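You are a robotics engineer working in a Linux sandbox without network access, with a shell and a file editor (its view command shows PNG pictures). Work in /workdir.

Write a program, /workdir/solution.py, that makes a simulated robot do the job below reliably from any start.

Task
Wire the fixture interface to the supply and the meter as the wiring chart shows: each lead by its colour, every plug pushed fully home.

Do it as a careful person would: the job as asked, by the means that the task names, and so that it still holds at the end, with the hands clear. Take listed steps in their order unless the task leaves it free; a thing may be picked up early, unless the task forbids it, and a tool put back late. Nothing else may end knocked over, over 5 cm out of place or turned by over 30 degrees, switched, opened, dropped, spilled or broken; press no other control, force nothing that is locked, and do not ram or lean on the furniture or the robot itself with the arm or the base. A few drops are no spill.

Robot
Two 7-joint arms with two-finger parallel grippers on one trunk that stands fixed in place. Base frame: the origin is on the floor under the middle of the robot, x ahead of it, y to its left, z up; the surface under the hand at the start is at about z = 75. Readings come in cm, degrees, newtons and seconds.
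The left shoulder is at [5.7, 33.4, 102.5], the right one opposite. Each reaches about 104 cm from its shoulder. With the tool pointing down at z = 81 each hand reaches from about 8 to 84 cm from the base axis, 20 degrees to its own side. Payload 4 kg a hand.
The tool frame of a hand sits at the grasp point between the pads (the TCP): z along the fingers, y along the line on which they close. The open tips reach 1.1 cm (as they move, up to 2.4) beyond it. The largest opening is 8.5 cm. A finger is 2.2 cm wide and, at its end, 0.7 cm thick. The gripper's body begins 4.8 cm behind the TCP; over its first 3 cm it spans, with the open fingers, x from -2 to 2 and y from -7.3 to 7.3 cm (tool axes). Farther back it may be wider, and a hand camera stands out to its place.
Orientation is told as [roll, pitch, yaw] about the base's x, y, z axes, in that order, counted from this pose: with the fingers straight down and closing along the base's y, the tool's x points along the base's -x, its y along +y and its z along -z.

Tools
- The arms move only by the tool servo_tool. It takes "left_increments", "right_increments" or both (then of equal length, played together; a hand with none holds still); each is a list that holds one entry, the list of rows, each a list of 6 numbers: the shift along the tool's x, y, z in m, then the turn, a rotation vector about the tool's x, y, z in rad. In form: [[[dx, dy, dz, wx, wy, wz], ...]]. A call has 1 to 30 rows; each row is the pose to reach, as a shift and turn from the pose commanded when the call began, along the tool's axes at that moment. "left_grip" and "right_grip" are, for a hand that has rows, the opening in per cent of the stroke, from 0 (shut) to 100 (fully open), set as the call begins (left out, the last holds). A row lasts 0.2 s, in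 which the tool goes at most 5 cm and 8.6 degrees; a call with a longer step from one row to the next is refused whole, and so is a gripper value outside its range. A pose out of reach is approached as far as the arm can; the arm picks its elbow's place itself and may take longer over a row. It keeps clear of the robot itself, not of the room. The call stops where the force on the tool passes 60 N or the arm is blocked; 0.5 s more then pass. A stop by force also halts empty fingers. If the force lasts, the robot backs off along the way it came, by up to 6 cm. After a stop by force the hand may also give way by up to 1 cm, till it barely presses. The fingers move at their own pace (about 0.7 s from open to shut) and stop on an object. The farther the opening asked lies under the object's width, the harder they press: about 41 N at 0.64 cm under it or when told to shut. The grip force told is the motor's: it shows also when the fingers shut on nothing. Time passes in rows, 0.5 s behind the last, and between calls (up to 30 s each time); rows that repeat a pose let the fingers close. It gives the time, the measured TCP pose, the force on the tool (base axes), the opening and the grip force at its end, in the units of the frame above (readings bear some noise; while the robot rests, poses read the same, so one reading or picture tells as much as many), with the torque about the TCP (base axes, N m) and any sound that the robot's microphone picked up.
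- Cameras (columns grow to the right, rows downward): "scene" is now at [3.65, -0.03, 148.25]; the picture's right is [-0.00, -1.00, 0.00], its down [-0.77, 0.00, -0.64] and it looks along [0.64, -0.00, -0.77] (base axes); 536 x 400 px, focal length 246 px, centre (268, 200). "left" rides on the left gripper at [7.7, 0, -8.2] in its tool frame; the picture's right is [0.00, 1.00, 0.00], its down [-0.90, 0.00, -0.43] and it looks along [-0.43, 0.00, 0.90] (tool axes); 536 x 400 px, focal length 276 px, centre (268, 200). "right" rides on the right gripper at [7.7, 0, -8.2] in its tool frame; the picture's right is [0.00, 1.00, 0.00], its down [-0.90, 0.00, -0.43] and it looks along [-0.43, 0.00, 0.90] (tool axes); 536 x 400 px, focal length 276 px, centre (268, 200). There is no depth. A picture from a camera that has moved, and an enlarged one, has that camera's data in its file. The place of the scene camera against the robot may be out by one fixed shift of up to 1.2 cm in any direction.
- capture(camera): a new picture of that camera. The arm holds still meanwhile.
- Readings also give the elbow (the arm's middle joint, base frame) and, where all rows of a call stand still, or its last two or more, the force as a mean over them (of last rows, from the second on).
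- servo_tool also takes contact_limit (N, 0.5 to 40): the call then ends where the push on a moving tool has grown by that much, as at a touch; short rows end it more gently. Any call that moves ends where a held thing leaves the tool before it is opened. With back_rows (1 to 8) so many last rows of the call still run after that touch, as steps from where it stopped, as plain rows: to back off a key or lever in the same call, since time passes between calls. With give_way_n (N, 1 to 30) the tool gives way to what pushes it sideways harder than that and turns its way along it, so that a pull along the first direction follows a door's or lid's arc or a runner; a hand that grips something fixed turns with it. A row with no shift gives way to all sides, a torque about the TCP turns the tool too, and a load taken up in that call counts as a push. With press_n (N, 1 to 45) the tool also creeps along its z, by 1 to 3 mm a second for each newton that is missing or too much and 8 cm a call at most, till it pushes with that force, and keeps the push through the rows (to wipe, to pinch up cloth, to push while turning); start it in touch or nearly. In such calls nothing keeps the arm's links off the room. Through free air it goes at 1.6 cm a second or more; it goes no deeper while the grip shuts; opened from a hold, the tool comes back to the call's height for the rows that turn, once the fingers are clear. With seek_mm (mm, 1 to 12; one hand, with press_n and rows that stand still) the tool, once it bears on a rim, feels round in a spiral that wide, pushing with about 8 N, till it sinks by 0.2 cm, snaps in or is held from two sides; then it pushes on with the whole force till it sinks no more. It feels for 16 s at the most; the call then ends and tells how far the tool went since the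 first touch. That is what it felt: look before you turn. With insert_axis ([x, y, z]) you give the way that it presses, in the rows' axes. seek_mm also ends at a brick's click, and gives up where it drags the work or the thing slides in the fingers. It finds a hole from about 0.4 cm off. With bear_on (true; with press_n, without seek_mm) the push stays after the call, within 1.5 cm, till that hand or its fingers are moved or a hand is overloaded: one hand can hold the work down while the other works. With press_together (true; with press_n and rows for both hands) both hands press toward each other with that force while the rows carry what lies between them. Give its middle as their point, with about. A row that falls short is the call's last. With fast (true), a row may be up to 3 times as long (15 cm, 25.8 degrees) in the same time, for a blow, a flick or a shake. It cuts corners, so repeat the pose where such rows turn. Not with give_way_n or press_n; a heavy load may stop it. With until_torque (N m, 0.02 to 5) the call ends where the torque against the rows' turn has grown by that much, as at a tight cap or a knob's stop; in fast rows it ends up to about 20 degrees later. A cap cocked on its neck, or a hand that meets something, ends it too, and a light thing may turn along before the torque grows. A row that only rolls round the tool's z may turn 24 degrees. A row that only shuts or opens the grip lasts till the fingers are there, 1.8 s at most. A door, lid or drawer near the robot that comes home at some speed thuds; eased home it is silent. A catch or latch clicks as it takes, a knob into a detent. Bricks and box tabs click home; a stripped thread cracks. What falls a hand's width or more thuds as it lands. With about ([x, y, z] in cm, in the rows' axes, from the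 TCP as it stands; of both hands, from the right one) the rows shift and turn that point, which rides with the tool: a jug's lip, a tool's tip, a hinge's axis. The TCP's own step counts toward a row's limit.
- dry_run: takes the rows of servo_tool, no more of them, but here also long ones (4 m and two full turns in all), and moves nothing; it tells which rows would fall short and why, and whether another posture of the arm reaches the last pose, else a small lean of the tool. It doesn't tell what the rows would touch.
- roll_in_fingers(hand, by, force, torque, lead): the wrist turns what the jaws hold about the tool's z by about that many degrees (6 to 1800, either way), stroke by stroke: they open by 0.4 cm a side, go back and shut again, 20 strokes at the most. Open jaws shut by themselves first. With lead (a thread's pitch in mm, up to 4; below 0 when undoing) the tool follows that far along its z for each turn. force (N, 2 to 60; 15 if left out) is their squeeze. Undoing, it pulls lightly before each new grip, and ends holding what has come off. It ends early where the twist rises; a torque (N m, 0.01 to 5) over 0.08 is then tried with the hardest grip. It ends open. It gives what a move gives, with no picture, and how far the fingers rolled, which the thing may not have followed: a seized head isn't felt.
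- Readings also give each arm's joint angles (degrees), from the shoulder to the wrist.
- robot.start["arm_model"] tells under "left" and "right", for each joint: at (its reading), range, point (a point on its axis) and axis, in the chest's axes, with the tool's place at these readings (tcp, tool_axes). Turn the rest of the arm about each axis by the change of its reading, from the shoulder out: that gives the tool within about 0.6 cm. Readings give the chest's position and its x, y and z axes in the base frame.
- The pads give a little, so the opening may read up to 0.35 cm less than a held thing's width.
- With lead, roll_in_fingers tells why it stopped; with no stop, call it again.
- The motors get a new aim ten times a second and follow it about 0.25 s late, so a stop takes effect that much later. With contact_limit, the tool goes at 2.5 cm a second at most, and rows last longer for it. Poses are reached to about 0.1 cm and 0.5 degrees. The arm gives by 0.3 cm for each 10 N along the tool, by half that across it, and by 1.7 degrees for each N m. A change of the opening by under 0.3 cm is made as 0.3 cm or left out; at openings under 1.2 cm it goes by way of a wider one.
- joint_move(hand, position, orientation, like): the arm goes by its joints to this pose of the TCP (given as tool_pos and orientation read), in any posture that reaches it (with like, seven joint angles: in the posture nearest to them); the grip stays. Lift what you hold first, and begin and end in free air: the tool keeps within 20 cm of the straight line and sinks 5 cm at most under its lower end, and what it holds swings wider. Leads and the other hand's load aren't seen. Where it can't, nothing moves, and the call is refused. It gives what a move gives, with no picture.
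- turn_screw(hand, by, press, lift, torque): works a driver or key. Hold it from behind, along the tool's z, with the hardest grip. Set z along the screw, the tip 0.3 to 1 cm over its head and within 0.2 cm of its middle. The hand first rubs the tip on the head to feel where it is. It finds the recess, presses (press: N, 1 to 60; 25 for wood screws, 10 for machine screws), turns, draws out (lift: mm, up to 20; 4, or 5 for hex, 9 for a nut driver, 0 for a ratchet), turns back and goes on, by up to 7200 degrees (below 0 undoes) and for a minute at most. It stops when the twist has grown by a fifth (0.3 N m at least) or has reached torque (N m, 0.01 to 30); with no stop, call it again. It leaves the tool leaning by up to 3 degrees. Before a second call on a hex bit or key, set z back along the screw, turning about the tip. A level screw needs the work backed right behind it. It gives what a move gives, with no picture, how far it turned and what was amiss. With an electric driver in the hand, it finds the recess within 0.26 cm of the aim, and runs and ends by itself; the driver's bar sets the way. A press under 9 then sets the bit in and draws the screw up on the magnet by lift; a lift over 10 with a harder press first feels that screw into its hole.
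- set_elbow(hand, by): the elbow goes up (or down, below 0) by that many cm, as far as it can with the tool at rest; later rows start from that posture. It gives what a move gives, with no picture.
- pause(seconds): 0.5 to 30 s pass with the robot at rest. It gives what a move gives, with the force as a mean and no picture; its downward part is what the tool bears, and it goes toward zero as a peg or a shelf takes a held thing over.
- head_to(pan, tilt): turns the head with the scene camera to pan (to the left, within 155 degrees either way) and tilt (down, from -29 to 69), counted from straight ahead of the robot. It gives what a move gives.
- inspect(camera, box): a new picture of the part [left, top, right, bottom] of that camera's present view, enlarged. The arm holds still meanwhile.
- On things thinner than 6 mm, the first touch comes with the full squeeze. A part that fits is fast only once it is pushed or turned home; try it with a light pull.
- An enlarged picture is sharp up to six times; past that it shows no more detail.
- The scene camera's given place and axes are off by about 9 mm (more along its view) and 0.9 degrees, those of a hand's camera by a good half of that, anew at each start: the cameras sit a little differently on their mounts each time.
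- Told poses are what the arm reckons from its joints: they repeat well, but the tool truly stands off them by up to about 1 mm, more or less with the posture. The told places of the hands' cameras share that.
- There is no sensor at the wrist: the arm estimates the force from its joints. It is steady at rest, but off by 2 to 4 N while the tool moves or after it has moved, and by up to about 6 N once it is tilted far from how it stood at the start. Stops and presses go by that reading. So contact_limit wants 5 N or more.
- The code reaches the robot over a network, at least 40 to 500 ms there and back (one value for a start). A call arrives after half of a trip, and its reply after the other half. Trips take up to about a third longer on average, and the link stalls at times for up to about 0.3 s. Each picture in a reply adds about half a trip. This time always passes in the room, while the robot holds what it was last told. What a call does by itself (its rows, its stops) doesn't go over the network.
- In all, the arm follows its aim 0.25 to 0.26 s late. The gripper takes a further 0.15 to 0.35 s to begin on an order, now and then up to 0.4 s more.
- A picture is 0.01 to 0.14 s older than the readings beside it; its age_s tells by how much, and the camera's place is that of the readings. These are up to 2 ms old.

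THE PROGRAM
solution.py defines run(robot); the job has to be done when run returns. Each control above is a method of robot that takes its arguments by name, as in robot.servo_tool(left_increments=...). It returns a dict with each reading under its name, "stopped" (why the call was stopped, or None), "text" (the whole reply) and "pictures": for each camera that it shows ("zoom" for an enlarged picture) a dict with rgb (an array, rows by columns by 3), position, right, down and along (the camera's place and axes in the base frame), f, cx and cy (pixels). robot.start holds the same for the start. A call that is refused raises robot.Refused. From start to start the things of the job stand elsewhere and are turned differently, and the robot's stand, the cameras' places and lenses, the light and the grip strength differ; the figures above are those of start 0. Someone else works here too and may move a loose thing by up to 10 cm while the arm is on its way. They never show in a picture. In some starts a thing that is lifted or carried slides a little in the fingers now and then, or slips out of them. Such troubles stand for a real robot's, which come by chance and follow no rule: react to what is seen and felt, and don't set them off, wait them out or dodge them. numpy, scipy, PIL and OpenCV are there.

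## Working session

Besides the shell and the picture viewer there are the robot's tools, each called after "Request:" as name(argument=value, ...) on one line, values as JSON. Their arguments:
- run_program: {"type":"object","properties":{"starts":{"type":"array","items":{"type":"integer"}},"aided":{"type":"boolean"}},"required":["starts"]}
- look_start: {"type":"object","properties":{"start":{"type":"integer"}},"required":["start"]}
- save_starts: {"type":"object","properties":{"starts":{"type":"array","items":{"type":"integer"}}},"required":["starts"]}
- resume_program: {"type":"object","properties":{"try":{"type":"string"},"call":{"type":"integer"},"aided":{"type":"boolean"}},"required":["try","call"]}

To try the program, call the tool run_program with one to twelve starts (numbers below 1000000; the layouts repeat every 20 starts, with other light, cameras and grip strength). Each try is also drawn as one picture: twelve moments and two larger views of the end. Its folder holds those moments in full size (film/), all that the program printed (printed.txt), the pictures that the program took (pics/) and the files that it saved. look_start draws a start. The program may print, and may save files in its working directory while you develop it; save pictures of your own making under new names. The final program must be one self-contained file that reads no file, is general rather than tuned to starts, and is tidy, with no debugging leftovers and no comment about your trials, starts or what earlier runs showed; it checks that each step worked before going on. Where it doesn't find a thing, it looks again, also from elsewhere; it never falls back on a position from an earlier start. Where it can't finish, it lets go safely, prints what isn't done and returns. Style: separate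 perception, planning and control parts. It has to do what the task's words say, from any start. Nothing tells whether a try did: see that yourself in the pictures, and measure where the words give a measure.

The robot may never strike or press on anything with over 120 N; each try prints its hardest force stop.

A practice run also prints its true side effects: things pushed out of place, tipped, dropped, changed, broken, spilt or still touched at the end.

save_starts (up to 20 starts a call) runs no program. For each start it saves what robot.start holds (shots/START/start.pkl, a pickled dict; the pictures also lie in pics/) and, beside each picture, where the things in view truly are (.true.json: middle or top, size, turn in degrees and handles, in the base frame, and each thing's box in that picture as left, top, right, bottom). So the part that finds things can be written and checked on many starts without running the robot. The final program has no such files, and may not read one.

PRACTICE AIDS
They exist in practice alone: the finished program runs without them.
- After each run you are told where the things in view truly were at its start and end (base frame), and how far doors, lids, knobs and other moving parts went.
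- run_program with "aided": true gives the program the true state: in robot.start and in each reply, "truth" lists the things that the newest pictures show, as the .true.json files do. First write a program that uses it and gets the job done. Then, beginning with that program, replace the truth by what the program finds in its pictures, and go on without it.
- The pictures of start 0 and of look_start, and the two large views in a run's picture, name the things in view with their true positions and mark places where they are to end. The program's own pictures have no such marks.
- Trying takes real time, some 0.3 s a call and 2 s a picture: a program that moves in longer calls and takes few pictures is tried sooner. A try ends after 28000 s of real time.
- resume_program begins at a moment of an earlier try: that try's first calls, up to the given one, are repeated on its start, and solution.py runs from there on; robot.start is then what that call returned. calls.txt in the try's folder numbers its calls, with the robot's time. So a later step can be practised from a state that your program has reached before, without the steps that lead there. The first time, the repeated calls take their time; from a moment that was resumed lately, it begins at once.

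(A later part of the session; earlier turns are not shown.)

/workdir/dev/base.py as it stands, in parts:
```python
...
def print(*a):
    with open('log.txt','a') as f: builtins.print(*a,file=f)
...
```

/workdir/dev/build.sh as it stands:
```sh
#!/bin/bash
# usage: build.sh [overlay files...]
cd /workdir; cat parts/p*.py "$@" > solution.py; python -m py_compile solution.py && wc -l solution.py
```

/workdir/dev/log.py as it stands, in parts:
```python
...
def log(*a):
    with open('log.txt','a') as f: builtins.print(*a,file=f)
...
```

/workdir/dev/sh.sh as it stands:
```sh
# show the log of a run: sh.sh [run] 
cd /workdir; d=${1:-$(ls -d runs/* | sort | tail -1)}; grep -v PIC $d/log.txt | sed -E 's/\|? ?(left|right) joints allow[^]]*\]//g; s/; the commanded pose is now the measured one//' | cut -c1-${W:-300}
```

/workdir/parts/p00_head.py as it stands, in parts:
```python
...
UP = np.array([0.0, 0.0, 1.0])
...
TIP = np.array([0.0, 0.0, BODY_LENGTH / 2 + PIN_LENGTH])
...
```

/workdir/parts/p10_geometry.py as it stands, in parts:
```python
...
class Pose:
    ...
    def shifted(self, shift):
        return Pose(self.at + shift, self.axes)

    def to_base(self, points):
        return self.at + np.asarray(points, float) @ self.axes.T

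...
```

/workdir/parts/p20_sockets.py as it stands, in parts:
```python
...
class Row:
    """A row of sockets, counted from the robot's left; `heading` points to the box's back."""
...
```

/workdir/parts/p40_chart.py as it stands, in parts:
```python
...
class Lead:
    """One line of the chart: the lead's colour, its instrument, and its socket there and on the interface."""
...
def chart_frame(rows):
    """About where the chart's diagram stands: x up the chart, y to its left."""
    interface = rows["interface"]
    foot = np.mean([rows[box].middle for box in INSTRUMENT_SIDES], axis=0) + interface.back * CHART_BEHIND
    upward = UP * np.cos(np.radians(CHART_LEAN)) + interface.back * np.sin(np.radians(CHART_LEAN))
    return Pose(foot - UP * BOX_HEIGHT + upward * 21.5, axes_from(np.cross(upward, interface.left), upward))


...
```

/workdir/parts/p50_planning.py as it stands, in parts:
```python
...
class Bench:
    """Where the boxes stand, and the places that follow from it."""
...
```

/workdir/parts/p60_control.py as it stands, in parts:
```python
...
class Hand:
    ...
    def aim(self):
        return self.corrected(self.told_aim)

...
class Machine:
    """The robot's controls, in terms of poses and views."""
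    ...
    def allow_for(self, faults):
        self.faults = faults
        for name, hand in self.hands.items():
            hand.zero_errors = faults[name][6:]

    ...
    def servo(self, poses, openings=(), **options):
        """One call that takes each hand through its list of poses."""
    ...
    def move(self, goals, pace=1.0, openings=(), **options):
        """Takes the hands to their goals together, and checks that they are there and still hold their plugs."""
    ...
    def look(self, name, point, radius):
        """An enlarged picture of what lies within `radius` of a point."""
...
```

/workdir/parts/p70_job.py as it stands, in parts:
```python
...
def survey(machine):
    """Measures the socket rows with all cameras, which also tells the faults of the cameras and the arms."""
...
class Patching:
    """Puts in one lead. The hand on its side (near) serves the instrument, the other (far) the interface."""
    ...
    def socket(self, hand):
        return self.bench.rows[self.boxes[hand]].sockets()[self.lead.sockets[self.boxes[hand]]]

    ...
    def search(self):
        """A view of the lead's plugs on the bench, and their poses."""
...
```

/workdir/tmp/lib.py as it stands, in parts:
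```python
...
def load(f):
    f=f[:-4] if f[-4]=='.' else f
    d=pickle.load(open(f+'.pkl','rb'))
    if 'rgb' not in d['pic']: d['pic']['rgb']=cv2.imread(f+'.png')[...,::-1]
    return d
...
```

```bash
cd /workdir; W=400 dev/sh.sh runs/022_start2 | grep -n -B7 -m2 "SETBACK.*can't get" | cut -c1-400; echo; W=400 dev/sh.sh runs/022_start1 | grep -n -B6 -m6 "SETBACK.*can't get" | cut -c1-400
```

```text
500->> blue hoist right
501-372 servo t 712.6 r587  R [67.69,-30.51,110.55] [0.0,15.1,-98.1] F[-1.0,-0.2,-1.2] w1.32/30 J[5,49,49,27,-54,112,92]
502-373 servo t 719.1 r593  R [59.02,-35.06,110.61] [0.1,0.1,130.2] F[0.7,1.7,-1.6] w1.32/30 J[27,43,76,55,-43,106,-20]
503->> blue catch left
504->> blue watch_hanging left
505-374 servo t 724.0 r597 {'left_grip': 45.9} L [41.06,-18.72,102.94] [-0.4,-25.4,-39.6] F[1.1,0.8,-0.9] w3.88/0 J[43,30,-27,77,29,53,141]
506-375 servo t 725.1 r598 {'left_grip': 45.9} L [41.53,-19.15,102.63] [-0.4,-25.3,-39.6] F[-0.4,0.1,-1.0] w3.88/0 J[43,31,-27,76,29,54,141] left hand out of reach, approached as far as the arm can: row 2 (row 2: the arm would meet the other arm; short by 2.1 cm and 0.0 degrees) 
507:SETBACK watch_hanging the left hand can't get to where it was sent
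508:SETBACK catch the left hand can't get to where it was sent

227-181 servo t 363.1 r295  L [67.17,31.95,110.6] [0.2,14.9,95.8] F[0.8,-0.4,0.7] w1.32/30 J[0,47,30,26,-39,110,92]
228-182 servo t 369.5 r301  L [55.47,33.1,110.68] [-0.1,0.2,-130.1] F[0.3,1.3,1.2] w1.32/30 J[33,35,69,64,-33,99,-24]
229->> orange catch right
230->> orange watch_hanging right
231-183 servo t 373.4 r304 {'right_grip': 45.9} R [37.41,16.68,102.61] [-0.1,-25.0,40.0] F[1.5,-0.2,-1.2] w3.89/0 J[104,37,72,87,139,-57,11]
232-184 servo t 374.4 r305 {'right_grip': 45.9} R [37.86,17.03,102.37] [-0.1,-24.9,40.0] F[1.8,-0.2,-1.3] w3.89/0 J[102,37,70,86,140,-56,11] right hand out of reach, approached as far as the arm can: row 2 (row 2: the arm would meet the other arm; short by 2.1 cm and 0.0 degrees) 
233:SETBACK watch_hanging the right hand can't get to where it was sent
234:SETBACK catch the right hand can't get to where it was sent
--
554->> green push_home left
555-409 servo t 777.8 r614 {'press_n': 24, 'seek_mm': 6} L [48.14,2.28,82.7] [-0.4,-41.5,0.4] F[3.1,1.5,3.8] w1.32/30 J[88,48,50,121,19,-3,101] | the left tool went since the first touch: [-0.05, 0.03, -0.99] | heard: snap | stopped in row 5 (left hand): it sank and bears again, or is held from two sides
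556->> green push_home right
557-410 servo t 781.7 r619 {'press_n': 24, 'seek_mm': 6} R [61.26,-6.52,82.7] [0.5,-40.6,94.5] F[2.5,2.5,-0.8] w1.27/30 J[6,54,0,77,-49,59,-60] | the right tool went since the first touch: [0.03, -0.04, -1.08] | heard: snap | stopped in row 5 (right hand): it sank and bears again, or is held from two sides
558-411 servo t 783.3 r620 {'left_grip': 27.1, 'right_grip': 27.1} L [48.14,2.28,82.7] [-0.4,-41.5,0.4] F[3.2,1.9,2.7] w2.27/0 J[88,48,50,121,19,-2,101] R [61.26,-6.52,82.7] [0.5,-40.6,94.5] F[2.3,2.0,-1.7] w2.27/0 J[6,54,0,77,-49,59,-60] 
559-412 servo t 784.9 r621  L [45.05,2.27,83.58] [-0.4,-41.5,0.4] F[3.4,2.4,1.7] w2.27/0 J[94,47,52,124,18,-1,100] R [61.64,-10.49,83.88] [0.5,-40.6,94.5] F[2.3,1.0,-1.9] w2.27/0 J[2,53,1,77,-48,62,-59] left hand out of reach, approached as far as the arm can: row 5 (row 5: the arm would meet the robot's body; short by 0.9 cm and 0.0 degrees)  
560:SETBACK plug_in the left hand can't get to where it was sent
561->> green regroup
562-413 servo t 786.1 r621 {'left_grip': 30.6, 'right_grip': 30.6} L [45.04,2.28,83.58] [-0.4,-41.5,0.4] F[3.4,2.5,1.6] w2.59/0 J[94,47,52,124,18,-1,100] R [61.65,-10.5,83.9] [0.4,-40.6,94.6] F[2.3,0.4,-1.7] w2.59/0 J[2,53,1,77,-48,62,-59] 
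563-414 servo t 787.1 r621  L [44.97,2.29,83.69] [-0.4,-41.5,0.4] F[3.5,2.0,1.5] w2.59/0 J[94,46,52,124,18,-1,100] left hand out of reach, approached as far as the arm can: row 2 (row 2: the arm would meet the robot's body; short by 1.5 cm and 0.0 degrees) 
564:SETBACK regroup the left hand can't get to where it was sent
565->> green regroup
566-415 servo t 788.3 r622 {'left_grip': 30.6, 'right_grip': 30.6} L [44.97,2.29,83.68] [-0.4,-41.5,0.4] F[3.4,2.0,1.7] w2.59/0 J[94,46,52,124,18,-1,100] R [61.65,-10.5,83.9] [0.4,-40.6,94.6] F[2.2,0.6,-1.8] w2.59/0 J[2,53,1,77,-48,62,-59] 
567-416 servo t 789.1 r622  L [44.97,2.29,83.68] [-0.4,-41.5,0.4] F[3.3,1.9,1.6] w2.59/0 J[94,46,52,124,18,-1,100] left hand out of reach, approached as far as the arm can: row 1 (row 1: the arm would meet the robot's body; short by 0.4 cm and 0.0 degrees) 
568:SETBACK regroup the left hand can't get to where it was sent
569->> green regroup
570-417 servo t 790.3 r622 {'left_grip': 30.6, 'right_grip': 30.6} L [44.97,2.29,83.68] [-0.4,-41.5,0.4] F[3.5,2.0,1.6] w2.59/0 J[94,46,52,124,18,-1,100] R [61.65,-10.5,83.9] [0.4,-40.6,94.6] F[2.3,0.4,-1.7] w2.59/0 J[2,53,1,77,-48,62,-59] 
571-418 servo t 791.0 r623  L [44.97,2.29,83.68] [-0.4,-41.5,0.4] F[3.6,2.0,1.7] w2.59/0 J[94,46,52,124,18,-1,100] left hand out of reach, approached as far as the arm can: row 1 (row 1: the arm would meet the robot's body; short by 0.4 cm and 0.0 degrees) 
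572:SETBACK regroup the left hand can't get to where it was sent
```

```bash
cd /workdir; for s in 1 2 3 4; do echo "== $s"; grep press_n runs/022_start$s/log.txt | sed -E 's/.*\} ([LR]) (\[[^]]*\]) (\[[^]]*\]).*(J\[[^]]*\]).*/\1 \2 \3 \4/' | awk '!s[$1 substr($2,1,8)]++' | head -20; done; python - <<'E'
import pickle,numpy as np
np.set_printoptions(suppress=True,precision=2,linewidth=200)
s=pickle.load(open('shots/0/start.pkl','rb'))
for h in ('left','right'):
    m=s['arm_model'][h]
    for k in m: print(h,k,np.array(m[k]).round(2).tolist())
E
```

```text
== 1
R [48.11,15.94,82.95] [-1.1,-39.4,-0.6] J[77,51,21,85,35,34,84]
R [48.18,15.79,83.0] [1.5,-38.3,-2.1] J[76,50,19,87,37,32,83]
R [48.35,15.7,82.36] [1.3,-37.5,3.2] J[73,49,18,90,41,27,84]
R [47.81,15.86,82.37] [-0.6,-37.5,1.0] J[73,50,15,86,41,34,82]
R [47.78,15.93,82.38] [-0.3,-36.7,-1.0] J[98,99,115,86,88,-79,-16]
L [60.03,10.32,82.71] [-0.8,-41.8,-87.3] J[22,54,35,88,-76,74,-46]
R [47.9,5.65,82.55] [0.1,-39.2,-0.1] J[71,43,16,106,66,24,59]
L [59.86,13.73,82.64] [-0.6,-41.0,-87.5] J[22,56,42,89,-78,80,-42]
R [48.17,19.26,82.74] [-0.2,-38.7,-0.4] J[81,55,28,79,21,35,95]
L [59.67,17.12,82.76] [-0.3,-40.7,-87.9] J[-2,49,3,88,-53,58,-51]
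R [47.91,12.48,82.88] [-0.2,-38.3,-0.8] J[84,50,34,93,20,25,97]
L [59.48,20.45,82.64] [-0.1,-40.6,-87.6] J[4,51,21,88,-63,69,-43]
L [48.29,-4.5,82.71] [-0.2,-38.1,0.0] J[80,45,34,108,39,13,83]
R [60.98,-3.04,82.69] [0.3,-40.7,95.4] J[31,60,43,77,-80,81,-51]
L [48.14,2.28,82.7] [-0.4,-41.5,0.4] J[88,48,50,121,19,-3,101]
R [61.26,-6.52,82.7] [0.5,-40.6,94.5] J[6,54,0,77,-49,59,-60]
== 2
R [58.49,5.91,82.8] [-0.2,-36.5,0.0] J[61,48,20,91,34,21,99]
L [71.73,1.51,83.47] [-0.9,-41.8,-83.0] J[24,65,37,58,-80,75,-72]
L [71.78,0.99,83.2] [-1.2,-41.7,-81.8] J[23,65,34,58,-78,72,-73]
L [71.77,0.98,83.04] [-1.3,-42.1,-81.0] J[22,64,30,59,-76,70,-73]
L [71.75,0.92,83.21] [-1.1,-40.7,-81.0] J[22,63,29,58,-73,69,-75]
R [58.25,-4.29,82.71] [0.2,-39.1,-0.4] J[65,46,37,109,19,1,115]
L [71.31,4.65,82.78] [-0.3,-41.2,-83.3] J[23,65,39,61,-81,76,-67]
R [58.63,9.34,82.78] [-0.2,-38.0,-0.1] J[65,51,24,86,28,23,101]
L [70.87,8.23,82.78] [-0.3,-41.3,-83.3] J[22,65,43,64,-83,80,-63]
R [58.28,2.52,82.72] [-0.2,-38.7,0.0] J[69,49,35,99,16,11,114]
L [70.43,11.42,82.8] [-0.3,-41.3,-82.9] J[19,64,43,66,-82,81,-60]
== 3
R [53.25,5.82,82.6] [0.0,-39.4,-0.5] J[76,49,34,101,28,14,95]
L [65.26,1.83,82.68] [-0.1,-42.8,-91.1] J[27,62,37,70,-80,77,-57]
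R [53.16,-4.43,82.79] [0.1,-38.0,-0.3] J[73,44,41,116,17,0,113]
L [65.27,5.22,82.72] [0.0,-40.4,-90.6] J[29,63,47,72,-84,83,-56]
R [53.27,9.21,82.74] [-0.7,-37.6,0.2] J[79,52,39,93,4,20,117]
L [65.3,8.59,82.67] [-0.2,-40.7,-90.8] J[24,62,43,72,-80,83,-53]
R [53.23,2.42,82.77] [-0.8,-38.5,0.1] J[77,48,40,105,11,10,114]
L [65.35,12.02,82.78] [-0.6,-40.5,-90.8] J[23,64,48,72,-82,88,-51]
L [53.1,-14.49,82.67] [0.2,-42.2,0.0] J[83,57,40,86,10,23,106]
R [66.64,-12.29,83.22] [0.6,-40.4,90.4] J[18,62,39,69,-75,83,-54]
R [66.63,-11.51,83.02] [-0.1,-38.9,91.5] J[18,61,37,68,-73,80,-55]
R [66.46,-11.79,82.31] [-1.1,-40.5,89.3] J[16,59,31,73,-72,75,-53]
L [53.03,-14.47,82.65] [-0.1,-43.4,0.7] J[84,57,41,87,12,23,103]
R [66.58,-11.53,82.67] [0.2,-38.8,90.0] J[16,59,30,69,-68,76,-56]
L [53.12,-7.69,82.71] [-0.2,-40.5,0.8] J[83,53,44,98,0,14,119]
L [53.16,-21.28,82.7] [-0.1,-37.0,0.1] J[81,62,42,68,-6,38,120]
R [66.52,-19.05,82.62] [0.5,-41.0,90.4] J[-11,59,-11,67,-35,63,-65]
L [52.55,-11.07,82.22] [0.1,-48.9,0.1] J[59,51,-4,95,86,45,46]
R [66.51,-22.37,82.66] [0.2,-40.6,89.9] J[-6,58,6,67,-48,71,-56]
== 4
R [48.4,10.98,82.87] [-0.4,-41.0,-0.1] J[84,50,33,97,32,22,85]
L [61.54,4.88,82.47] [-0.3,-40.2,-90.2] J[29,58,41,81,-80,77,-51]
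R [47.86,0.74,83.08] [0.5,-33.9,-0.6] J[76,40,33,112,29,11,97]
L [61.5,8.12,82.68] [-0.2,-40.1,-90.1] J[28,58,44,83,-80,80,-48]
R [48.3,14.36,82.8] [-0.3,-37.8,-0.2] J[86,53,39,89,7,26,108]
L [61.52,11.61,82.75] [0.1,-40.5,-90.9] J[11,53,18,82,-63,67,-50]
R [48.33,7.55,82.93] [0.0,-38.2,-0.3] J[81,47,33,102,30,18,90]
L [61.53,14.96,82.67] [-0.2,-40.6,-90.8] J[17,56,36,82,-73,79,-44]
L [47.91,-9.5,82.7] [-0.1,-40.6,0.4] J[69,45,10,100,64,31,60]
R [59.12,-9.32,82.73] [0.2,-40.1,90.7] J[27,55,41,88,-78,78,-45]
L [48.17,-2.69,82.79] [-0.1,-38.5,0.3] J[82,45,37,111,38,10,83]
R [59.16,-12.69,82.72] [0.2,-40.3,90.7] J[0,50,0,87,-51,56,-54]
L [48.45,-16.32,82.9] [0.0,-39.2,0.3] J[82,53,30,85,23,30,94]
R [59.19,-16.06,82.74] [0.6,-40.4,90.6] J[8,51,19,87,-62,68,-45]
L [48.15,-6.1,82.76] [-0.2,-38.2,0.2] J[87,49,43,106,5,13,114]
R [59.21,-19.52,82.79] [0.2,-40.6,91.1] J[8,53,28,86,-65,75,-40]
left at [-34.8, 24.13, -64.93, 79.69, 21.85, 89.47, 151.81]
left range [[-175.0, 175.0], [-126.0, 126.0], [-175.0, 175.0], [2.0, 145.0], [-175.0, 175.0], [-117.0, 117.0], [-175.0, 175.0]]
left point [[6.0, 33.0, -12.84], [5.69, 33.44, 0.0], [12.39, 38.87, 19.2], [19.18, 43.26, 38.64], [37.26, 32.88, 38.72], [46.59, 27.86, 38.65], [46.63, 27.86, 21.9]]
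left axis [[0.0, 0.0, -1.0], [-0.57, 0.82, 0.0], [0.34, 0.23, 0.91], [0.44, 0.82, -0.37], [0.88, -0.47, -0.01], [0.47, 0.88, 0.0], [0.0, 0.0, -1.0]]Traceback (most recent call last):
  File "<stdin>", line 6, in <module>
numpy._core._exceptions._UFuncOutputCastingError: Cannot cast ufunc 'multiply' output from dtype('float64') to dtype('bool') with casting rule 'same_kind'
```

```bash
cd /workdir; W=520 dev/sh.sh runs/022_start2 | sed -n '66,120p' | cut -c1-480
```

```text
>> black measure_hold right
71 servo t 129.8 r78  L [58.94,24.58,100.54] [-0.3,-39.1,-82.5] F[2.0,0.1,-1.2] w1.32/30 J[14,39,47,82,-62,92,-56] R [50.61,15.5,96.59] [0.1,-37.2,0.0] F[-0.5,-1.4,-0.2] w1.28/29 J[70,39,16,77,29,48,103] 
   FIT find_held black q0.75 [51.68 15.52 94.92] tilt 2.1 az -177 err [ 0.09  0.02 -0.07] tilt 3 cpu 0.4
   HOLD right [ 0.11 -0.01  1.96] slant 35.1 w 1.28 ready True
>> black plug_in
>> black come_over_sockets
74 servo t 133.9 r83  L [71.34,4.48,98.49] [0.1,-39.3,-82.6] F[2.3,0.3,0.2] w1.28/30 J[23,54,42,52,-73,85,-84] R [55.4,5.91,98.15] [0.0,-35.3,0.2] F[-0.5,-0.2,-1.4] w1.28/30 J[59,32,13,86,29,41,112] 
   TRACK supply same 2/4 [ 0.03 -0.03] min 0.97 false [0.78 0.76] cpu 0.1
   TRACK interface same 8/10 [ 0.05 -0.03] min 0.95 false [0.79 0.76] cpu 0.2
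77 servo t 140.7 r91 {'contact_limit': 20} L [71.33,4.38,86.01] [0.1,-39.3,-82.5] F[0.9,-0.9,0.8] w1.28/30 J[24,61,39,61,-77,76,-72] R [55.47,5.85,85.69] [-0.1,-35.3,0.3] F[0.9,-0.2,-0.5] w1.28/29 J[63,43,19,94,33,24,100] 
78 servo t 143.0 r94 {'contact_limit': 20} L [71.71,1.45,85.06] [0.1,-39.3,-82.6] F[0.9,0.3,-0.4] w1.28/30 J[26,63,40,58,-79,75,-74] R [58.41,5.87,84.88] [0.0,-35.3,0.3] F[-0.4,-1.4,-0.1] w1.28/31 J[58,45,17,90,33,24,103] 
>> black push_home right
79 servo t 146.9 r99 {'press_n': 24, 'seek_mm': 6} R [58.49,5.91,82.8] [-0.2,-36.5,0.0] F[-0.3,-0.9,1.2] w1.28/30 J[61,48,20,91,34,21,99] | the right tool went since the first touch: [-0.03, 0.01, -1.0] | heard: snap | stopped in row 5 (right hand): it sank and bears again, or is held from two sides
>> black push_home left
80 servo t 150.8 r104 {'press_n': 24, 'seek_mm': 6} L [71.73,1.51,83.47] [-0.9,-41.8,-83.0] F[0.5,0.6,1.2] w1.28/30 J[24,65,37,58,-80,75,-72] | the left tool went since the first touch: [0.06, 0.11, -0.57] | stopped in row 5 (left hand): it sank and bears again, or is held from two sides
>> black see_protrusion left
   FIT find_seated black q0.77 [71.71 -0.65 81.63] tilt 0.8 az 97 err [ 0.01 -0.15 -0.06] tilt 4 cpu 0.1
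   PROUD left 0.49
82 servo t 152.8 r106 {'left_grip': 27.1} L [71.73,1.51,83.46] [-0.9,-41.8,-83.0] F[1.2,0.9,0.2] w2.28/0 J[24,65,37,58,-80,75,-72]
>> black grip_standing left 
83 servo t 154.5 r107 {'contact_limit': 12} L [71.78,0.8,83.4] [0.1,-38.3,-82.7] F[1.0,2.3,1.2] w2.28/0 J[26,65,38,57,-78,73,-75]
84 servo t 156.1 r108 {'left_grip': 0.0} L [71.75,0.79,83.38] [0.0,-38.3,-82.7] F[-0.1,2.7,0.9] w1.28/29 J[26,65,38,57,-78,73,-75]
85 servo t 171.8 r125 {'press_n': 25, 'seek_mm': 6} L [71.78,0.99,83.2] [-1.2,-41.7,-81.8] F[3.2,0.1,0.9] w1.28/30 J[23,65,34,58,-78,72,-73] | the left tool went since the first touch: [0.03, 0.19, -0.19] | stopped in row 5 (left hand): it sank and bears again, or is held from two sides
>> black see_protrusion left
   FIT find_seated black q0.66 [71.73 -0.64 81.52] tilt 0.8 az 38 err [ 0.02 -0.14 -0.17] tilt 4 cpu 0.1
   PROUD left 0.39
87 servo t 173.8 r127 {'left_grip': 27.1} L [71.77,0.99,83.19] [-1.3,-41.7,-81.8] F[3.1,0.2,1.7] w2.28/0 J[23,65,34,58,-78,72,-73]
>> black grip_standing left 
88 servo t 175.5 r128 {'contact_limit': 12} L [71.8,0.75,83.27] [-0.2,-38.4,-82.5] F[1.0,1.2,-1.1] w2.28/0 J[25,64,35,57,-75,71,-75]
89 servo t 177.2 r130 {'left_grip': 0.0} L [71.78,0.76,83.26] [-0.2,-38.4,-82.5] F[0.8,1.4,-0.8] w1.32/30 J[25,64,35,57,-75,71,-75]
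90 servo t 193.4 r148 {'press_n': 28, 'seek_mm': 6} L [71.77,0.98,83.04] [-1.3,-42.1,-81.0] F[2.4,-1.2,-0.2] w1.28/30 J[22,64,30,59,-76,70,-73] | the left tool went since the first touch: [-0.02, 0.21, -0.25] | stopped in row 5 (left hand): it sank and bears again, or is held from two sides
>> black see_protrusion left
   FIT find_seated black q0.65 [71.73 -0.65 81.52] tilt 0.7 az 100 err [ 0.02 -0.05 -0.07] tilt 3 cpu 0.1
   PROUD left 0.39
92 servo t 195.2 r150 {'left_grip': 27.1} L [71.76,0.99,83.03] [-1.3,-42.1,-80.9] F[2.5,-0.6,0.0] w2.28/0 J[22,64,30,59,-76,70,-73]
>> black grip_standing left 
93 servo t 196.9 r151 {'contact_limit': 12} L [71.78,0.74,83.32] [-0.1,-38.4,-82.4] F[-0.5,0.3,0.2] w2.28/0 J[24,64,32,57,-73,70,-76]
94 servo t 198.8 r153 {'left_grip': 0.0} L [71.74,0.75,83.32] [-0.2,-38.4,-82.3] F[-1.7,0.4,0.9] w1.32/30 J[24,64,32,57,-73,70,-76]
95 servo t 216.0 r174 {'press_n': 32, 'seek_mm': 6} L [71.75,0.92,83.21] [-1.1,-40.7,-81.0] F[-7.9,1.4,10.0] w1.28/30 J[22,63,29,58,-73,69,-75] | the left tool went since the first touch: [0.02, 0.14, -0.12]
>> black see_protrusion left
   FIT find_seated black q0.67 [71.73 -0.64 81.54] tilt 0.6 az 39 err [ 0.03 -0.04 -0.15] tilt 3 cpu 0.1
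   PROUD left 0.4
97 servo t 218.5 r176 {'left_grip': 27.1} L [71.74,0.92,83.21] [-1.1,-40.7,-81.0] F[1.1,0.7,-0.5] w2.28/0 J[22,63,29,59,-73,69,-75]
>> black grip_standing left 
98 servo t 220.2 r178 {'contact_limit': 12} L [72.16,1.07,82.64] [0.7,-37.9,-82.5] F[1.5,-1.1,0.4] w2.28/0 J[23,64,30,57,-71,68,-76]
99 servo t 222.1 r180 {'left_grip': 0.0} L [71.75,0.88,82.65] [-0.1,-38.0,-82.5] F[-3.8,3.2,2.1] w1.28/29 J[23,64,30,57,-71,68,-76]
SETBACK push_home the plug doesn't go home
SETBACK plug_in the plug doesn't go home
>> black regroup
100 servo t 224.3 r182  L [72.11,0.99,85.61] [0.7,-37.9,-82.6] F[1.5,1.5,0.4] w1.28/29 J[23,61,30,56,-69,69,-78] R [58.54,5.92,85.75] [-0.1,-36.5,-0.1] F[-0.2,-1.2,-1.2] w1.28/29 J[59,45,18,90,34,25,101]  | heard: pop
101 servo t 226.6 r184  L [71.99,0.97,96.63] [0.7,-37.9,-82.7] F[1.3,1.1,0.3] w1.28/30 J[23,55,33,49,-65,78,-89] R [58.51,5.84,96.73] [-0.1,-36.5,-0.1] F[0.7,-1.0,-2.6] w1.28/30 J[55,35,11,84,31,39,111] 
>> black measure_hold left
102 servo t 229.7 r188  L [59.04,24.1,95.51] [0.9,-37.8,-82.7] F[1.6,-1.8,0.1] w1.28/30 J[10,39,37,87,-60,81,-53] R [51.01,15.45,100.42] [-0.1,-35.1,0.0] F[0.0,-2.1,0.5] w1.28/30 J[66,37,10,70,28,55,108] 
   FIT find_held black q0.90 [59.12 22.51 94.64] tilt 1.3 az 97 err [ 0.02  0.01 -0.05] tilt 1 cpu 0.4
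   HOLD left [-0.77  0.02  1.52] slant 38.8 w 1.28 ready False
```

```bash
cd /workdir; ls -t dev tmp | head -70; ls runs/022_start2 | grep -v -E "png|pkl"; sed -n '74,82p' runs/022_start2/calls.txt | cut -c1-200; grep -l dev_run dev/* tmp/*.py 2>/dev/null
```

```text
dev:
sum.py
log.py
trace.py
e8.py
brief.sh
e6.py
e7.py
sh.sh
build.sh
e5.py
base.py
last.sh
e4.py
vis0.py
e3.py
e2.py
kin.py
m.py
e1.py

tmp:
lib.py
a.png
ed.py
t7.py
held.pk
t6.py
parts_v1
t5.py
t4.py
t3.py
t2.py
t1.py
f2.py
mounts_11.pkl
mounts_0.pkl
c.py
f1.py
col.py
p.py
k.py
g.py
scenes1.png
scenes0.png
mont.py
calls.txt
film
log.txt
pics
printed.txt
solution.py
survey.pk
74 133.9 s servo_tool
75 134.1 s capture
76 134.4 s capture
77 140.7 s servo_tool
78 143.0 s servo_tool
79 146.9 s servo_tool
80 150.8 s servo_tool
81 150.9 s inspect
82 152.8 s servo_tool
dev/e8.py
dev/trace.py
```

```bash
cd /workdir; python - <<'E'
import re,glob,numpy as np
for run in sorted(glob.glob('runs/022_*')):
    L=open(run+'/log.txt').read().split('\n'); last={}; hold={}
    out=[]
    for l in L:
        m=re.search(r'HOLD (\w)\w+ \[ *(\S+) +\S+ +(\S+?) *\] slant (\S+)',l)
        if m:
            s=np.radians(float(m[4])); hold[m[1].upper()]=(-float(m[2])*np.cos(s)+float(m[3])*np.sin(s),float(m[2])*np.sin(s)+float(m[3])*np.cos(s))
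        for h,p,o in re.findall(r' ([LR]) (\[[^]]*\]) (\[[^]]*\])',l):
            o=np.array(eval(o))
            if 'press_n' in l: out.append(f"{h} acr{hold[h][0]:.1f} al{hold[h][1]:.1f} d{(o-last[h]).round(1).tolist()}{'' if 'snap' in l else 'NO'}".replace(', ',','))
            last[h]=o
    print(run); print(' | '.join(out[:14]))
E
```

```text
runs/022_start1
R acr1.2 al1.4 d[-0.9,-2.7,-0.3]NO | R acr1.2 al1.4 d[1.7,-0.2,-2.2]NO | R acr1.2 al1.4 d[1.4,0.5,3.6]NO | R acr1.2 al1.4 d[-0.3,-0.2,0.9]NO | R acr1.6 al1.2 d[0.4,-2.2,-1.0] | L acr1.9 al1.6 d[-1.1,-2.7,0.0] | R acr1.6 al1.4 d[0.2,-2.0,-0.3] | L acr1.9 al1.5 d[-0.5,-2.5,-0.3] | R acr1.3 al1.7 d[0.1,-1.6,-0.3] | L acr1.9 al1.6 d[-0.4,-2.4,-0.4] | R acr1.6 al1.8 d[-0.3,-1.8,-0.5] | L acr1.8 al1.5 d[0.1,-2.1,-0.6] | L acr1.2 al1.5 d[-0.4,-0.5,0.4] | R acr1.8 al1.6 d[0.5,-2.2,0.9]
runs/022_start2
R acr1.0 al1.7 d[-0.2,-1.2,-0.3] | L acr1.9 al1.6 d[-1.0,-2.5,-0.4]NO | L acr1.9 al1.6 d[-1.2,-3.4,0.9]NO | L acr1.9 al1.6 d[-1.1,-3.7,1.5]NO | L acr1.9 al1.6 d[-0.9,-2.3,1.3]NO | R acr1.0 al1.6 d[-0.1,-0.7,-0.2] | L acr1.6 al1.4 d[0.3,-1.5,-0.5] | R acr1.3 al1.6 d[0.2,-1.4,-0.1] | L acr1.7 al1.6 d[-0.2,-2.5,-0.6] | R acr0.9 al1.6 d[-0.3,-0.7,0.0] | L acr2.0 al1.6 d[-0.4,-2.8,-0.6] | R acr1.3 al1.6 d[-0.2,-1.0,0.0] | L acr1.8 al1.6 d[-0.3,-2.6,-0.4]
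runs/022_start3
R acr1.1 al1.4 d[0.2,-1.9,-0.7] | L acr1.7 al1.6 d[0.2,-1.7,-0.6] | R acr1.2 al1.6 d[-0.2,-1.4,-0.1] | L acr1.7 al1.6 d[0.1,-1.9,-0.4] | R acr1.2 al1.6 d[-0.9,-0.8,0.3] | L acr1.7 al1.6 d[-0.2,-2.3,-0.5] | R acr1.2 al1.6 d[-1.0,-0.8,0.2] | L acr1.7 al1.7 d[-0.3,-2.3,-0.7] | L acr1.3 al1.6 d[0.0,-4.3,0.1] | R acr1.9 al1.5 d[0.7,-2.1,0.7]NO | R acr1.9 al1.5 d[-0.1,-0.7,1.7]NO | R acr1.9 al1.5 d[-0.1,-0.7,3.8]NO | R acr1.9 al1.5 d[-1.2,-3.2,-0.3]NO | L acr1.4 al1.5 d[0.0,-1.3,0.6]
runs/022_start4
R acr1.0 al1.6 d[-0.4,-0.9,-0.2] | L acr1.9 al1.4 d[-0.2,-1.7,-0.5] | R acr1.6 al1.9 d[0.6,-1.7,-0.6] | L acr1.7 al1.6 d[0.0,-1.9,-0.3] | R acr1.1 al1.6 d[-0.4,-0.9,-0.1] | L acr1.8 al1.7 d[0.0,-2.1,-0.8] | R acr1.1 al1.7 d[-0.1,-0.7,-0.2] | L acr1.8 al1.6 d[-0.1,-2.3,-1.0] | L acr1.3 al1.6 d[0.0,-3.9,0.5] | R acr1.8 al1.5 d[0.4,-1.8,0.5] | L acr1.3 al1.6 d[-0.1,-0.9,0.3] | R acr1.7 al1.5 d[0.4,-1.9,0.5] | L acr1.0 al1.6 d[-0.1,-0.8,0.3] | R acr1.7 al1.5 d[0.7,-2.0,0.4]
```

```bash
cd /workdir; cat dev/e8.py | head -40; cat parts/p20_sockets.py | sed -n 1,164p
```

```text
def dev_run(robot):
    m=Machine(robot)
    for h in m.hands.values():
        for az in (230,450,270):
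            try: m.unwind(h,waiting_stance(h,az)); log(h.name,az,robot.last['time'],robot.last[h.name+'_joint angles'],robot.last[h.name+'_elbow'])
            except Setback as e: log('SETBACK',e)
    m.set_fingers({h:0 for h in m.hands.values()}); log('GRIP',robot.last['left_gripper_force'],robot.last['right_gripper_force'])
    rows=find_boxes(m); h=m.left; row=rows['supply']; p=row.sockets()[0]+row.left*6+row.back*2-UP*1.5
    m.move({h:stance(p+UP*20,450,20)}); m.move({h:stance(p,450,20)})
    try: m.move({h:stance(p-row.left*5,450,20)},pace=.1,contact_limit=30)
    except Setback as e: log('SETBACK',e)
    m.move({h:stance(p+UP*20,450,20)}); log(rows['supply'],find_boxes(m)['supply']); m.turn_head(90,-20)
# ============================================================================
# Perception: sockets, and the faults of cameras and arms
# ============================================================================

def peak_offset(three):
    """Where the parabola through three values peaks, counted from the middle one."""
    bend = three[0] - 2 * three[1] + three[2]
    return float(np.clip(0.5 * (three[0] - three[2]) / bend, -1, 1)) if bend < 0 else 0.0


def peaks_of(match, least, grid, step):
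    """The peaks of a match over a level grid: rows of x, y, z and the match."""
    peaks = (match == ndimage.maximum_filter(match, int(1.2 / step))) & (match > least)
    found = []
    for i, j in np.argwhere(peaks[1:-1, 1:-1]) + 1:
        fine = [peak_offset(match[i - 1:i + 2, j]), peak_offset(match[i, j - 1:j + 2]), 0]
        found.append(np.r_[grid[i, j] + np.array(fine) * step, match[i, j]])
    return np.array(sorted(found, key=lambda peak: -peak[3])[:60]).reshape(-1, 4)


def find_rings(view, centre, half, step=0.06):
    """Sockets (brass rings in dark collars) on the level of `centre`: rows of x, y, z, match."""
    grid = plane_grid(centre, half, step)
    image = view.sample(grid)
    blur = max(0.04, 0.9 * view.pixel_size(centre)) * np.sqrt(2)
    n = int(np.ceil(COLLAR_RADIUS / step))
    radius = np.hypot(*np.mgrid[-n:n + 1, -n:n + 1]) * step
    inside = (radius <= COLLAR_RADIUS - 0.1 - 0.7 * blur).astype(np.float32)
    ring = erf((radius - HOLE_RADIUS) / blur) - erf((radius - BRASS_RADIUS) / blur)
    ring = (ring - (ring * inside).sum() / inside.sum()) * inside
    ring = (ring / np.linalg.norm(ring) / np.sqrt(inside.sum())).astype(np.float32)
    inside /= inside.sum()
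    warm = image[..., :2].mean(-1)
    spread = cv2.filter2D(warm ** 2, -1, inside) - cv2.filter2D(warm, -1, inside) ** 2
    match = cv2.filter2D(warm, -1, ring) / np.sqrt(np.maximum(spread, 0) + 16)
    brass = cv2.filter2D(warm - image[..., 2], -1, ring)
    return peaks_of(match * (brass > 2), 0.7, grid, step)


@dataclass
class Row:
    """A row of sockets, counted from the robot's left; `heading` points to the box's back."""
    middle: np.ndarray
    heading: float
    count: int

    @property
    def back(self):
        return level(self.heading)

    @property
    def left(self):
        return level(self.heading + 90)

    def sockets(self):
        return self.middle - np.outer(np.arange(self.count) - (self.count - 1) / 2, self.left) * SOCKET_PITCH


def find_row(rings, count):
    """The best row of `count` evenly spaced rings that runs across the bench, or None."""
    best, best_score = None, 0.0
    slots = np.arange(count)
    for a, b in permutations(rings, 2):
        span = b[:3] - a[:3]
        apart = int(round(np.linalg.norm(span) / SOCKET_PITCH))
        if not 1 <= apart < count or span[1] > -abs(span[0]) \
                or abs(np.linalg.norm(span) / apart / SOCKET_PITCH - 1) > 0.08:
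            continue
        for first in range(count - apart):
            points = a[:3] + np.outer(slots - first, span / apart)
            gaps = np.linalg.norm(points[:, None] - rings[None, :, :3], axis=2)
            near = gaps.min(1) < 0.35
            score = (rings[gaps.argmin(1), 3] - gaps.min(1))[near].sum()
            if near[0] and near[-1] and near.mean() >= 0.75 and score > best_score:
                best, best_score = Row(points.mean(0), azimuth_of(span) + 90, count), score
    return best


def find_rows(rings):
    """The row of the interface and, behind it, those of the supply and the meter; or None."""
    interface = find_row(rings, SOCKET_COUNTS["interface"])
    if interface is None:
        return None
    offset = rings[:, :3] - interface.middle
    behind = (offset @ interface.back > 5) & (offset @ interface.back < 20) & (np.abs(offset @ interface.left) < 24)
    rows = {"interface": interface}
    for box, side in INSTRUMENT_SIDES.items():
        rows[box] = find_row(rings[behind & (side * offset @ interface.left > 0)], SOCKET_COUNTS[box])
    return rows if all(rows.values()) else None


def all_sockets(rows):
    return np.vstack([row.sockets() for row in rows.values()])


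def match_sockets(view, sockets, slack):
    """Which of the sockets a view shows, its camera being up to `slack` off, and at which pixels."""
    low, high = sockets.min(0), sockets.max(0)
    rings = find_rings(view, (low + high) / 2, (high - low)[:2] / 2 + slack + 2)
    rings = rings[rings[:, 3] > 0.8]
    pixels = view.project(rings[:, :3])
    best, best_score = (np.zeros(0, int), np.zeros((0, 2))), 0.0
    for rise in np.linspace(-0.6, 0.6, 5) * slack:
        offsets = view.on_plane(pixels, low + UP * rise)[:, None, :2] - sockets[None, :, :2]
        for shift in offsets[np.linalg.norm(offsets, axis=2) < slack]:
            gaps = np.linalg.norm(offsets - shift, axis=2)
            near = gaps.min(1) < 0.7
            score = (1 - gaps.min(1)[near]).sum() - 0.2 * np.linalg.norm(shift)
            if score > best_score:
                best, best_score = (gaps.argmin(1)[near], pixels[near]), score
    return best


def track_row(view, rows, box, free):
    """A box's row as the view shows its `free` sockets: the known row, unless they are seen to stand elsewhere."""
    row = rows[box]
    rings = find_rings(view, row.middle, (13, 13 + row.count * SOCKET_PITCH / 2))
    others = all_sockets({name: other for name, other in rows.items() if name != box})
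    rings = rings[(rings[:, 3] > 0.85) & (cdist(rings[:, :3], others).min(1) > 0.8), :3]
    if not len(rings):
        return row

    def placed(x):
        return Row(row.middle + [x[0], x[1], 0], row.heading + x[2], row.count)

    def gaps(x):
        return cdist(placed(x).sockets()[free], rings).min(1)

    moves = [np.r_[(ring - socket)[:2], turn] for turn in range(-20, 21)
             for socket in placed([0, 0, turn]).sockets()[free] for ring in rings]
    move = max(moves, key=lambda x: ramp(gaps(x), 0.5, 0.1).sum() - np.linalg.norm(x) / 50)
    seen = gaps(move) < 0.4
    if seen.mean() < 0.7 or np.sum(gaps(np.zeros(3)) < 0.2) > 0.6 * seen.sum():
        return row
    return placed(least_squares(lambda x: np.r_[gaps(x)[seen], 0.01 * (x - move)], move + 0.01).x)


def adjust(rows, faults, sightings):
    """Socket rows and faults that explain the sightings (camera, view, indices, pixels) best, and the usual miss."""
    cameras = list(faults)
    spread = np.tile(FAULT_SPREAD, len(cameras))

    def unpack(x):
        new_rows = {box: Row(np.r_[x[3 * k:3 * k + 2], x[9]], x[3 * k + 2], row.count)
                    for k, (box, row) in enumerate(rows.items())}
        return new_rows, dict(zip(cameras, x[10:].reshape(len(cameras), -1)))

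    def misses(x):
        new_rows, new_faults = unpack(x)
        sockets = all_sockets(new_rows)
        return np.concatenate([(view.correct(new_faults[camera]).project(sockets[indices]) - pixels).ravel()
                               * view.pixel_size(sockets[0]) for camera, view, indices, pixels in sightings])

    def errors(x):
        """The misses, of which large ones count less, and how unlikely the faults are."""
        scaled = misses(x) / RING_NOISE
        return np.r_[scaled / (1 + scaled ** 2) ** 0.25, x[10:] / spread]

    first = np.concatenate([[*row.middle[:2], row.heading] for row in rows.values()]
                           + [[rows["interface"].middle[2]]] + list(faults.values()))
    fit = least_squares(errors, first, x_scale=np.r_[np.ones(10), spread], ftol=1e-4)
    return (*unpack(fit.x), float(np.median(np.abs(misses(fit.x)))))
```

```bash
cd /workdir; cat > dev/mkres.py <<'E'
# mkres.py run call -> tmp/res.py : overlay with restore(robot) -> machine, bench, leads
import sys,glob,pickle,base64,re,os
run,call=sys.argv[1],int(sys.argv[2]); n=int(re.search(r'start(\d+)',run)[1])
s=pickle.load(open(f'/workdir/shots/{n}/start.pkl','rb'))
faults,rows=pickle.load(open(run+'/survey.pk','rb'))
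P=sorted((int(os.path.basename(f).split('_')[0]),f) for f in glob.glob(run+'/[0-9]*.pkl')+glob.glob(run+'/pics/[0-9]*.pkl'))
f=[f for k,f in P if k<=call][-1] if len(sys.argv)<4 else [f for k,f in P if k==int(sys.argv[3])][0]
holds=pickle.load(open(f,'rb'))['extra']['holds']; print(f,list(holds))
blob=base64.b64encode(pickle.dumps(dict(start={k:s[k] for k in('arm_model','chest position','chest axes')},faults=faults,rows=rows,holds=holds))).decode()
open('/workdir/tmp/res.py','w').write(f'''
import base64
def restore(robot):
    D=pickle.loads(base64.b64decode("{blob}"))
    robot.start=dict(robot.start,**D['start'])
    m=Machine(robot); m.allow_for(D['faults'])
    rows={{k:Row(a,b,c) for k,a,b,c in D['rows']}}
    for h,(a,b) in D['holds'].items(): m.hands[h].hold=Pose(a,b)
    robot.extra=lambda:dict(mounts=m.faults,holds={{h.name:(h.hold.at,h.hold.axes) for h in m.hands.values() if h.hold}})
    pickle.dump((m.faults,D['rows']),open('survey.pk','wb'))
    W=dict(black=('supply',3,1),orange=('supply',2,4),red=('supply',1,0),yellow=('supply',0,2),blue=('meter',0,7),green=('meter',1,5),white=('meter',2,9),purple=('meter',3,6))
    return m,Bench(rows,chart_frame(rows)),{{c:Lead(c,*w) for c,w in W.items()}}
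''')
E
ls runs/022_start2 | head -5; ls runs/022_start2/pics | head -3; sed -n 1,30p parts/p40_chart.py; python dev/mkres.py runs/022_start2 78
```

```text
004__scene.pkl
004__scene.png
005__scene.pkl
005__scene.png
006__scene.pkl
000_left.json
000_left.png
000_right.json
# ============================================================================
# Perception: the wiring chart
# ============================================================================

@dataclass
class Lead:
    """One line of the chart: the lead's colour, its instrument, and its socket there and on the interface."""
    colour: str
    instrument: str
    instrument_socket: int
    interface_socket: int

    @property
    def sockets(self):
        return {self.instrument: self.instrument_socket, "interface": self.interface_socket}


def chart_frame(rows):
    """About where the chart's diagram stands: x up the chart, y to its left."""
    interface = rows["interface"]
    foot = np.mean([rows[box].middle for box in INSTRUMENT_SIDES], axis=0) + interface.back * CHART_BEHIND
    upward = UP * np.cos(np.radians(CHART_LEAN)) + interface.back * np.sin(np.radians(CHART_LEAN))
    return Pose(foot - UP * BOX_HEIGHT + upward * 21.5, axes_from(np.cross(upward, interface.left), upward))


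def find_dots(image, grid, step):
    """Discs with a dark outline: rows of x, y, z, match."""
    light = np.log(image.mean(-1) + 10)

    def round_about(radius):
runs/022_start2/076_black_comeoversockets_right.pkl ['left', 'right']
```

```bash
cd /workdir; cat > dev/e9.py <<'E'
def dev_run(robot):
    m,b,leads=restore(robot); p=Patching(m,b,leads['black'],[]); h=p.near
    ax=lambda:(h.aim.axes.T@-UP).tolist()
    def state(tag):
        m.look(h.name,p.socket(h)+UP*2,4)
        t=min([t for t in robot.truth if t['name']=='black patch plug'],key=lambda t:np.linalg.norm(t['centre']-p.socket(h)))
        log('  STATE',tag,'truth',np.array(t['centre'])-p.socket(h),'tilt',t['tilt'],'T',robot.last[h.name+'_torque'],'F',robot.last[h.name+'_force'])
    def v_about():
        m.servo({h:[h.aim]*5},press_n=24,seek_mm=6,insert_axis=ax(),about=h.hold.to_base(TIP).tolist())
    def v_two():
        m.servo({h:[h.aim]*5},press_n=9,seek_mm=6,insert_axis=ax()); h.told_aim=h.told; state('after seek')
        m.servo({h:[h.aim]*12},press_n=24,insert_axis=ax())
    def v_plain():
        m.servo({h:[h.aim]*15},press_n=24,insert_axis=ax())
    def v_rows():
        m.servo({h:[h.aim]*5},press_n=9,seek_mm=6,insert_axis=ax()); h.told_aim=h.told; state('after seek')
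        m.servo({h:[h.aim.shifted(-UP*z) for z in np.arange(1,20)*.1]},contact_limit=22)
    def v_seek():
        m.servo({h:[h.aim]*5},press_n=24,seek_mm=6,insert_axis=ax())
    home=h.aim
    for v in (v_about,v_two,v_plain,v_rows,v_seek):
        log('VARIANT',v.__name__); state('before')
        try: v()
        except Setback as e: log('SETBACK',e)
        h.told_aim=h.told; state('after')
        m.move({h:h.aim.shifted(UP*2.5)},pace=.1); m.move({h:home},pace=.3)
E
dev/build.sh dev/log.py tmp/res.py dev/e9.py dev/trace.py
```

```text
1546 solution.py
```

Request:
resume_program(try="022_start2", call=78, aided=true)

```text
start 2: the program crashed; ended at 177 s after 14 calls; force stops 0; side effects: patch black a is still touched; patch black b is still touched; picture: runs/023_start2/film.png
truly, at the start (base frame, cm): yellow patch lead middle [66.5, 32.0, 75.3]; yellow patch plug middle [66.1, 23.1, 75.6], turned -168.0 degrees; yellow patch plug middle [70.2, 23.9, 75.6], turned -168.0 degrees; red patch lead middle [51.4, 29.9, 75.3]; red patch plug middle [49.0, 21.3, 75.6], turned 178.0 degrees; red patch plug middle [53.2, 21.1, 75.6], turned 178.0 degrees; orange patch lead middle [81.5, 26.5, 75.3]; orange patch plug middle [82.6, 17.6, 75.6], turned -159.0 degrees; orange patch plug middle [86.5, 19.1, 75.6], turned -160.0 degrees; black patch lead middle [57.9, 25.1, 75.3]; black patch plug middle [56.8, 16.3, 75.6], turned -174.0 degrees; black patch plug middle [60.9, 16.7, 75.6], turned -174.0 degrees; blue patch lead middle [69.0, -37.6, 75.3]; blue patch plug middle [68.1, -28.7, 75.6], turned -8.0 degrees; blue patch plug middle [72.3, -29.2, 75.6], turned -8.0 degrees; green patch lead middle [50.3, -27.9, 75.3]
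truly, at the end (base frame, cm): yellow patch lead middle [66.5, 32.0, 75.3]; yellow patch plug middle [66.1, 23.1, 75.6], turned -168.0 degrees; yellow patch plug middle [70.2, 23.9, 75.6], turned -168.0 degrees; red patch lead middle [51.4, 29.9, 75.3]; red patch plug middle [49.0, 21.3, 75.6], turned 178.0 degrees; red patch plug middle [53.2, 21.1, 75.6], turned 178.0 degrees; orange patch lead middle [81.5, 26.5, 75.3]; orange patch plug middle [82.6, 17.6, 75.6], turned -159.0 degrees; orange patch plug middle [86.5, 19.1, 75.6], turned -160.0 degrees; black patch lead middle [65.7, 2.4, 89.6]; black patch plug middle [59.4, 5.8, 82.9], turned 90.0 degrees; black patch plug middle [71.7, -0.6, 81.6], turned 3.0 degrees; green patch lead middle [50.3, -27.9, 75.3]; green patch plug middle [48.3, -19.2, 75.6], turned -1.0 degrees; green patch plug middle [52.5, -19.2, 75.6], turned -1.0 degrees; purple patch lead middle [56.0, -37.7, 75.3]
Traceback (most recent call last):
  File "solution.py", line 1544, in run
    S['spy']=Spy(robot); (G.get('dev_run') or run0)(S['spy'])
                         ~~~~~~~~~~~~~~~~~~~~~~~~~~^^^^^^^^^^
  File "solution.py", line 1494, in dev_run
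    m.move({h:h.aim.shifted(UP*2.5)},pace=.1); m.move({h:home},pace=.3)
    ~~~~~~^^^^^^^^^^^^^^^^^^^^^^^^^^^^^^^^^^^
  File "solution.py", line 976, in move
    raise Setback(f"the {hand.name} hand can't get to where it was sent")
<run_path>.Setback: the left hand can't get to where it was sent
```

```bash
cd /workdir; W=420 dev/sh.sh runs/023_start2
```

```text
VARIANT v_about
  STATE before truth [0.01 0.15 3.24] tilt 2 T [-0.2, 0.07, -0.24] F [0.9, 0.3, -0.4]
2 servo t 148.1 r5 {'press_n': 24, 'seek_mm': 6, 'about': [1.297946764554421, 0.024600707992951724, 4.610021396952332]} L [71.66,1.43,83.39] [0.6,-40.2,-83.1] F[1.6,-0.2,1.3] w1.28/30 J[25,64,38,60,-79,73,-72] | the left tool went since the first touch: [-0.01, 0.02, -0.6] | stopped in row 5 (left hand): it sank and bears again, or is held from two sides
  STATE after truth [-0.09  0.05  1.54] tilt 3 T [-0.04, 0.08, -0.37] F [1.6, -0.2, 1.3]
4 servo t 150.8 r8  L [71.65,1.47,85.83] [0.6,-40.3,-83.1] F[2.2,0.0,-1.0] w1.28/30 J[25,62,38,59,-78,74,-74]
5 servo t 152.1 r9  L [71.73,1.43,85.04] [0.2,-39.4,-82.9] F[0.7,0.8,-0.1] w1.28/30 J[26,63,38,58,-77,74,-74]
VARIANT v_two
  STATE before truth [0.01 0.15 3.24] tilt 2 T [-0.09, -0.12, -0.1] F [0.7, 0.8, -0.1]
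7 servo t 170.3 r27 {'press_n': 9, 'seek_mm': 6} L [71.82,1.43,83.48] [0.0,-40.4,-86.5] F[3.7,0.0,7.3] w1.28/29 J[22,66,34,54,-75,75,-72] | the left tool went since the first touch: [0.12, 0.04, -0.54]
  STATE after seek truth [0.01 0.05 1.64] tilt 3 T [-0.23, 0.07, -0.37] F [3.7, 0.0, 7.3]
9 servo t 173.7 r30 {'press_n': 24} L [71.83,1.47,83.34] [0.0,-41.1,-86.8] F[-3.7,3.4,23.5] w1.28/30 J[22,66,33,54,-75,75,-72]
  STATE after truth [0.01 0.05 1.54] tilt 3 T [-0.24, 0.21, -0.39] F [-3.7, 3.4, 23.5]
11 servo t 176.4 r32  L [71.77,1.41,83.64] [-0.2,-40.0,-86.2] F[5.4,-4.1,-2.6] w1.28/29 J[22,65,33,54,-74,75,-73]
```

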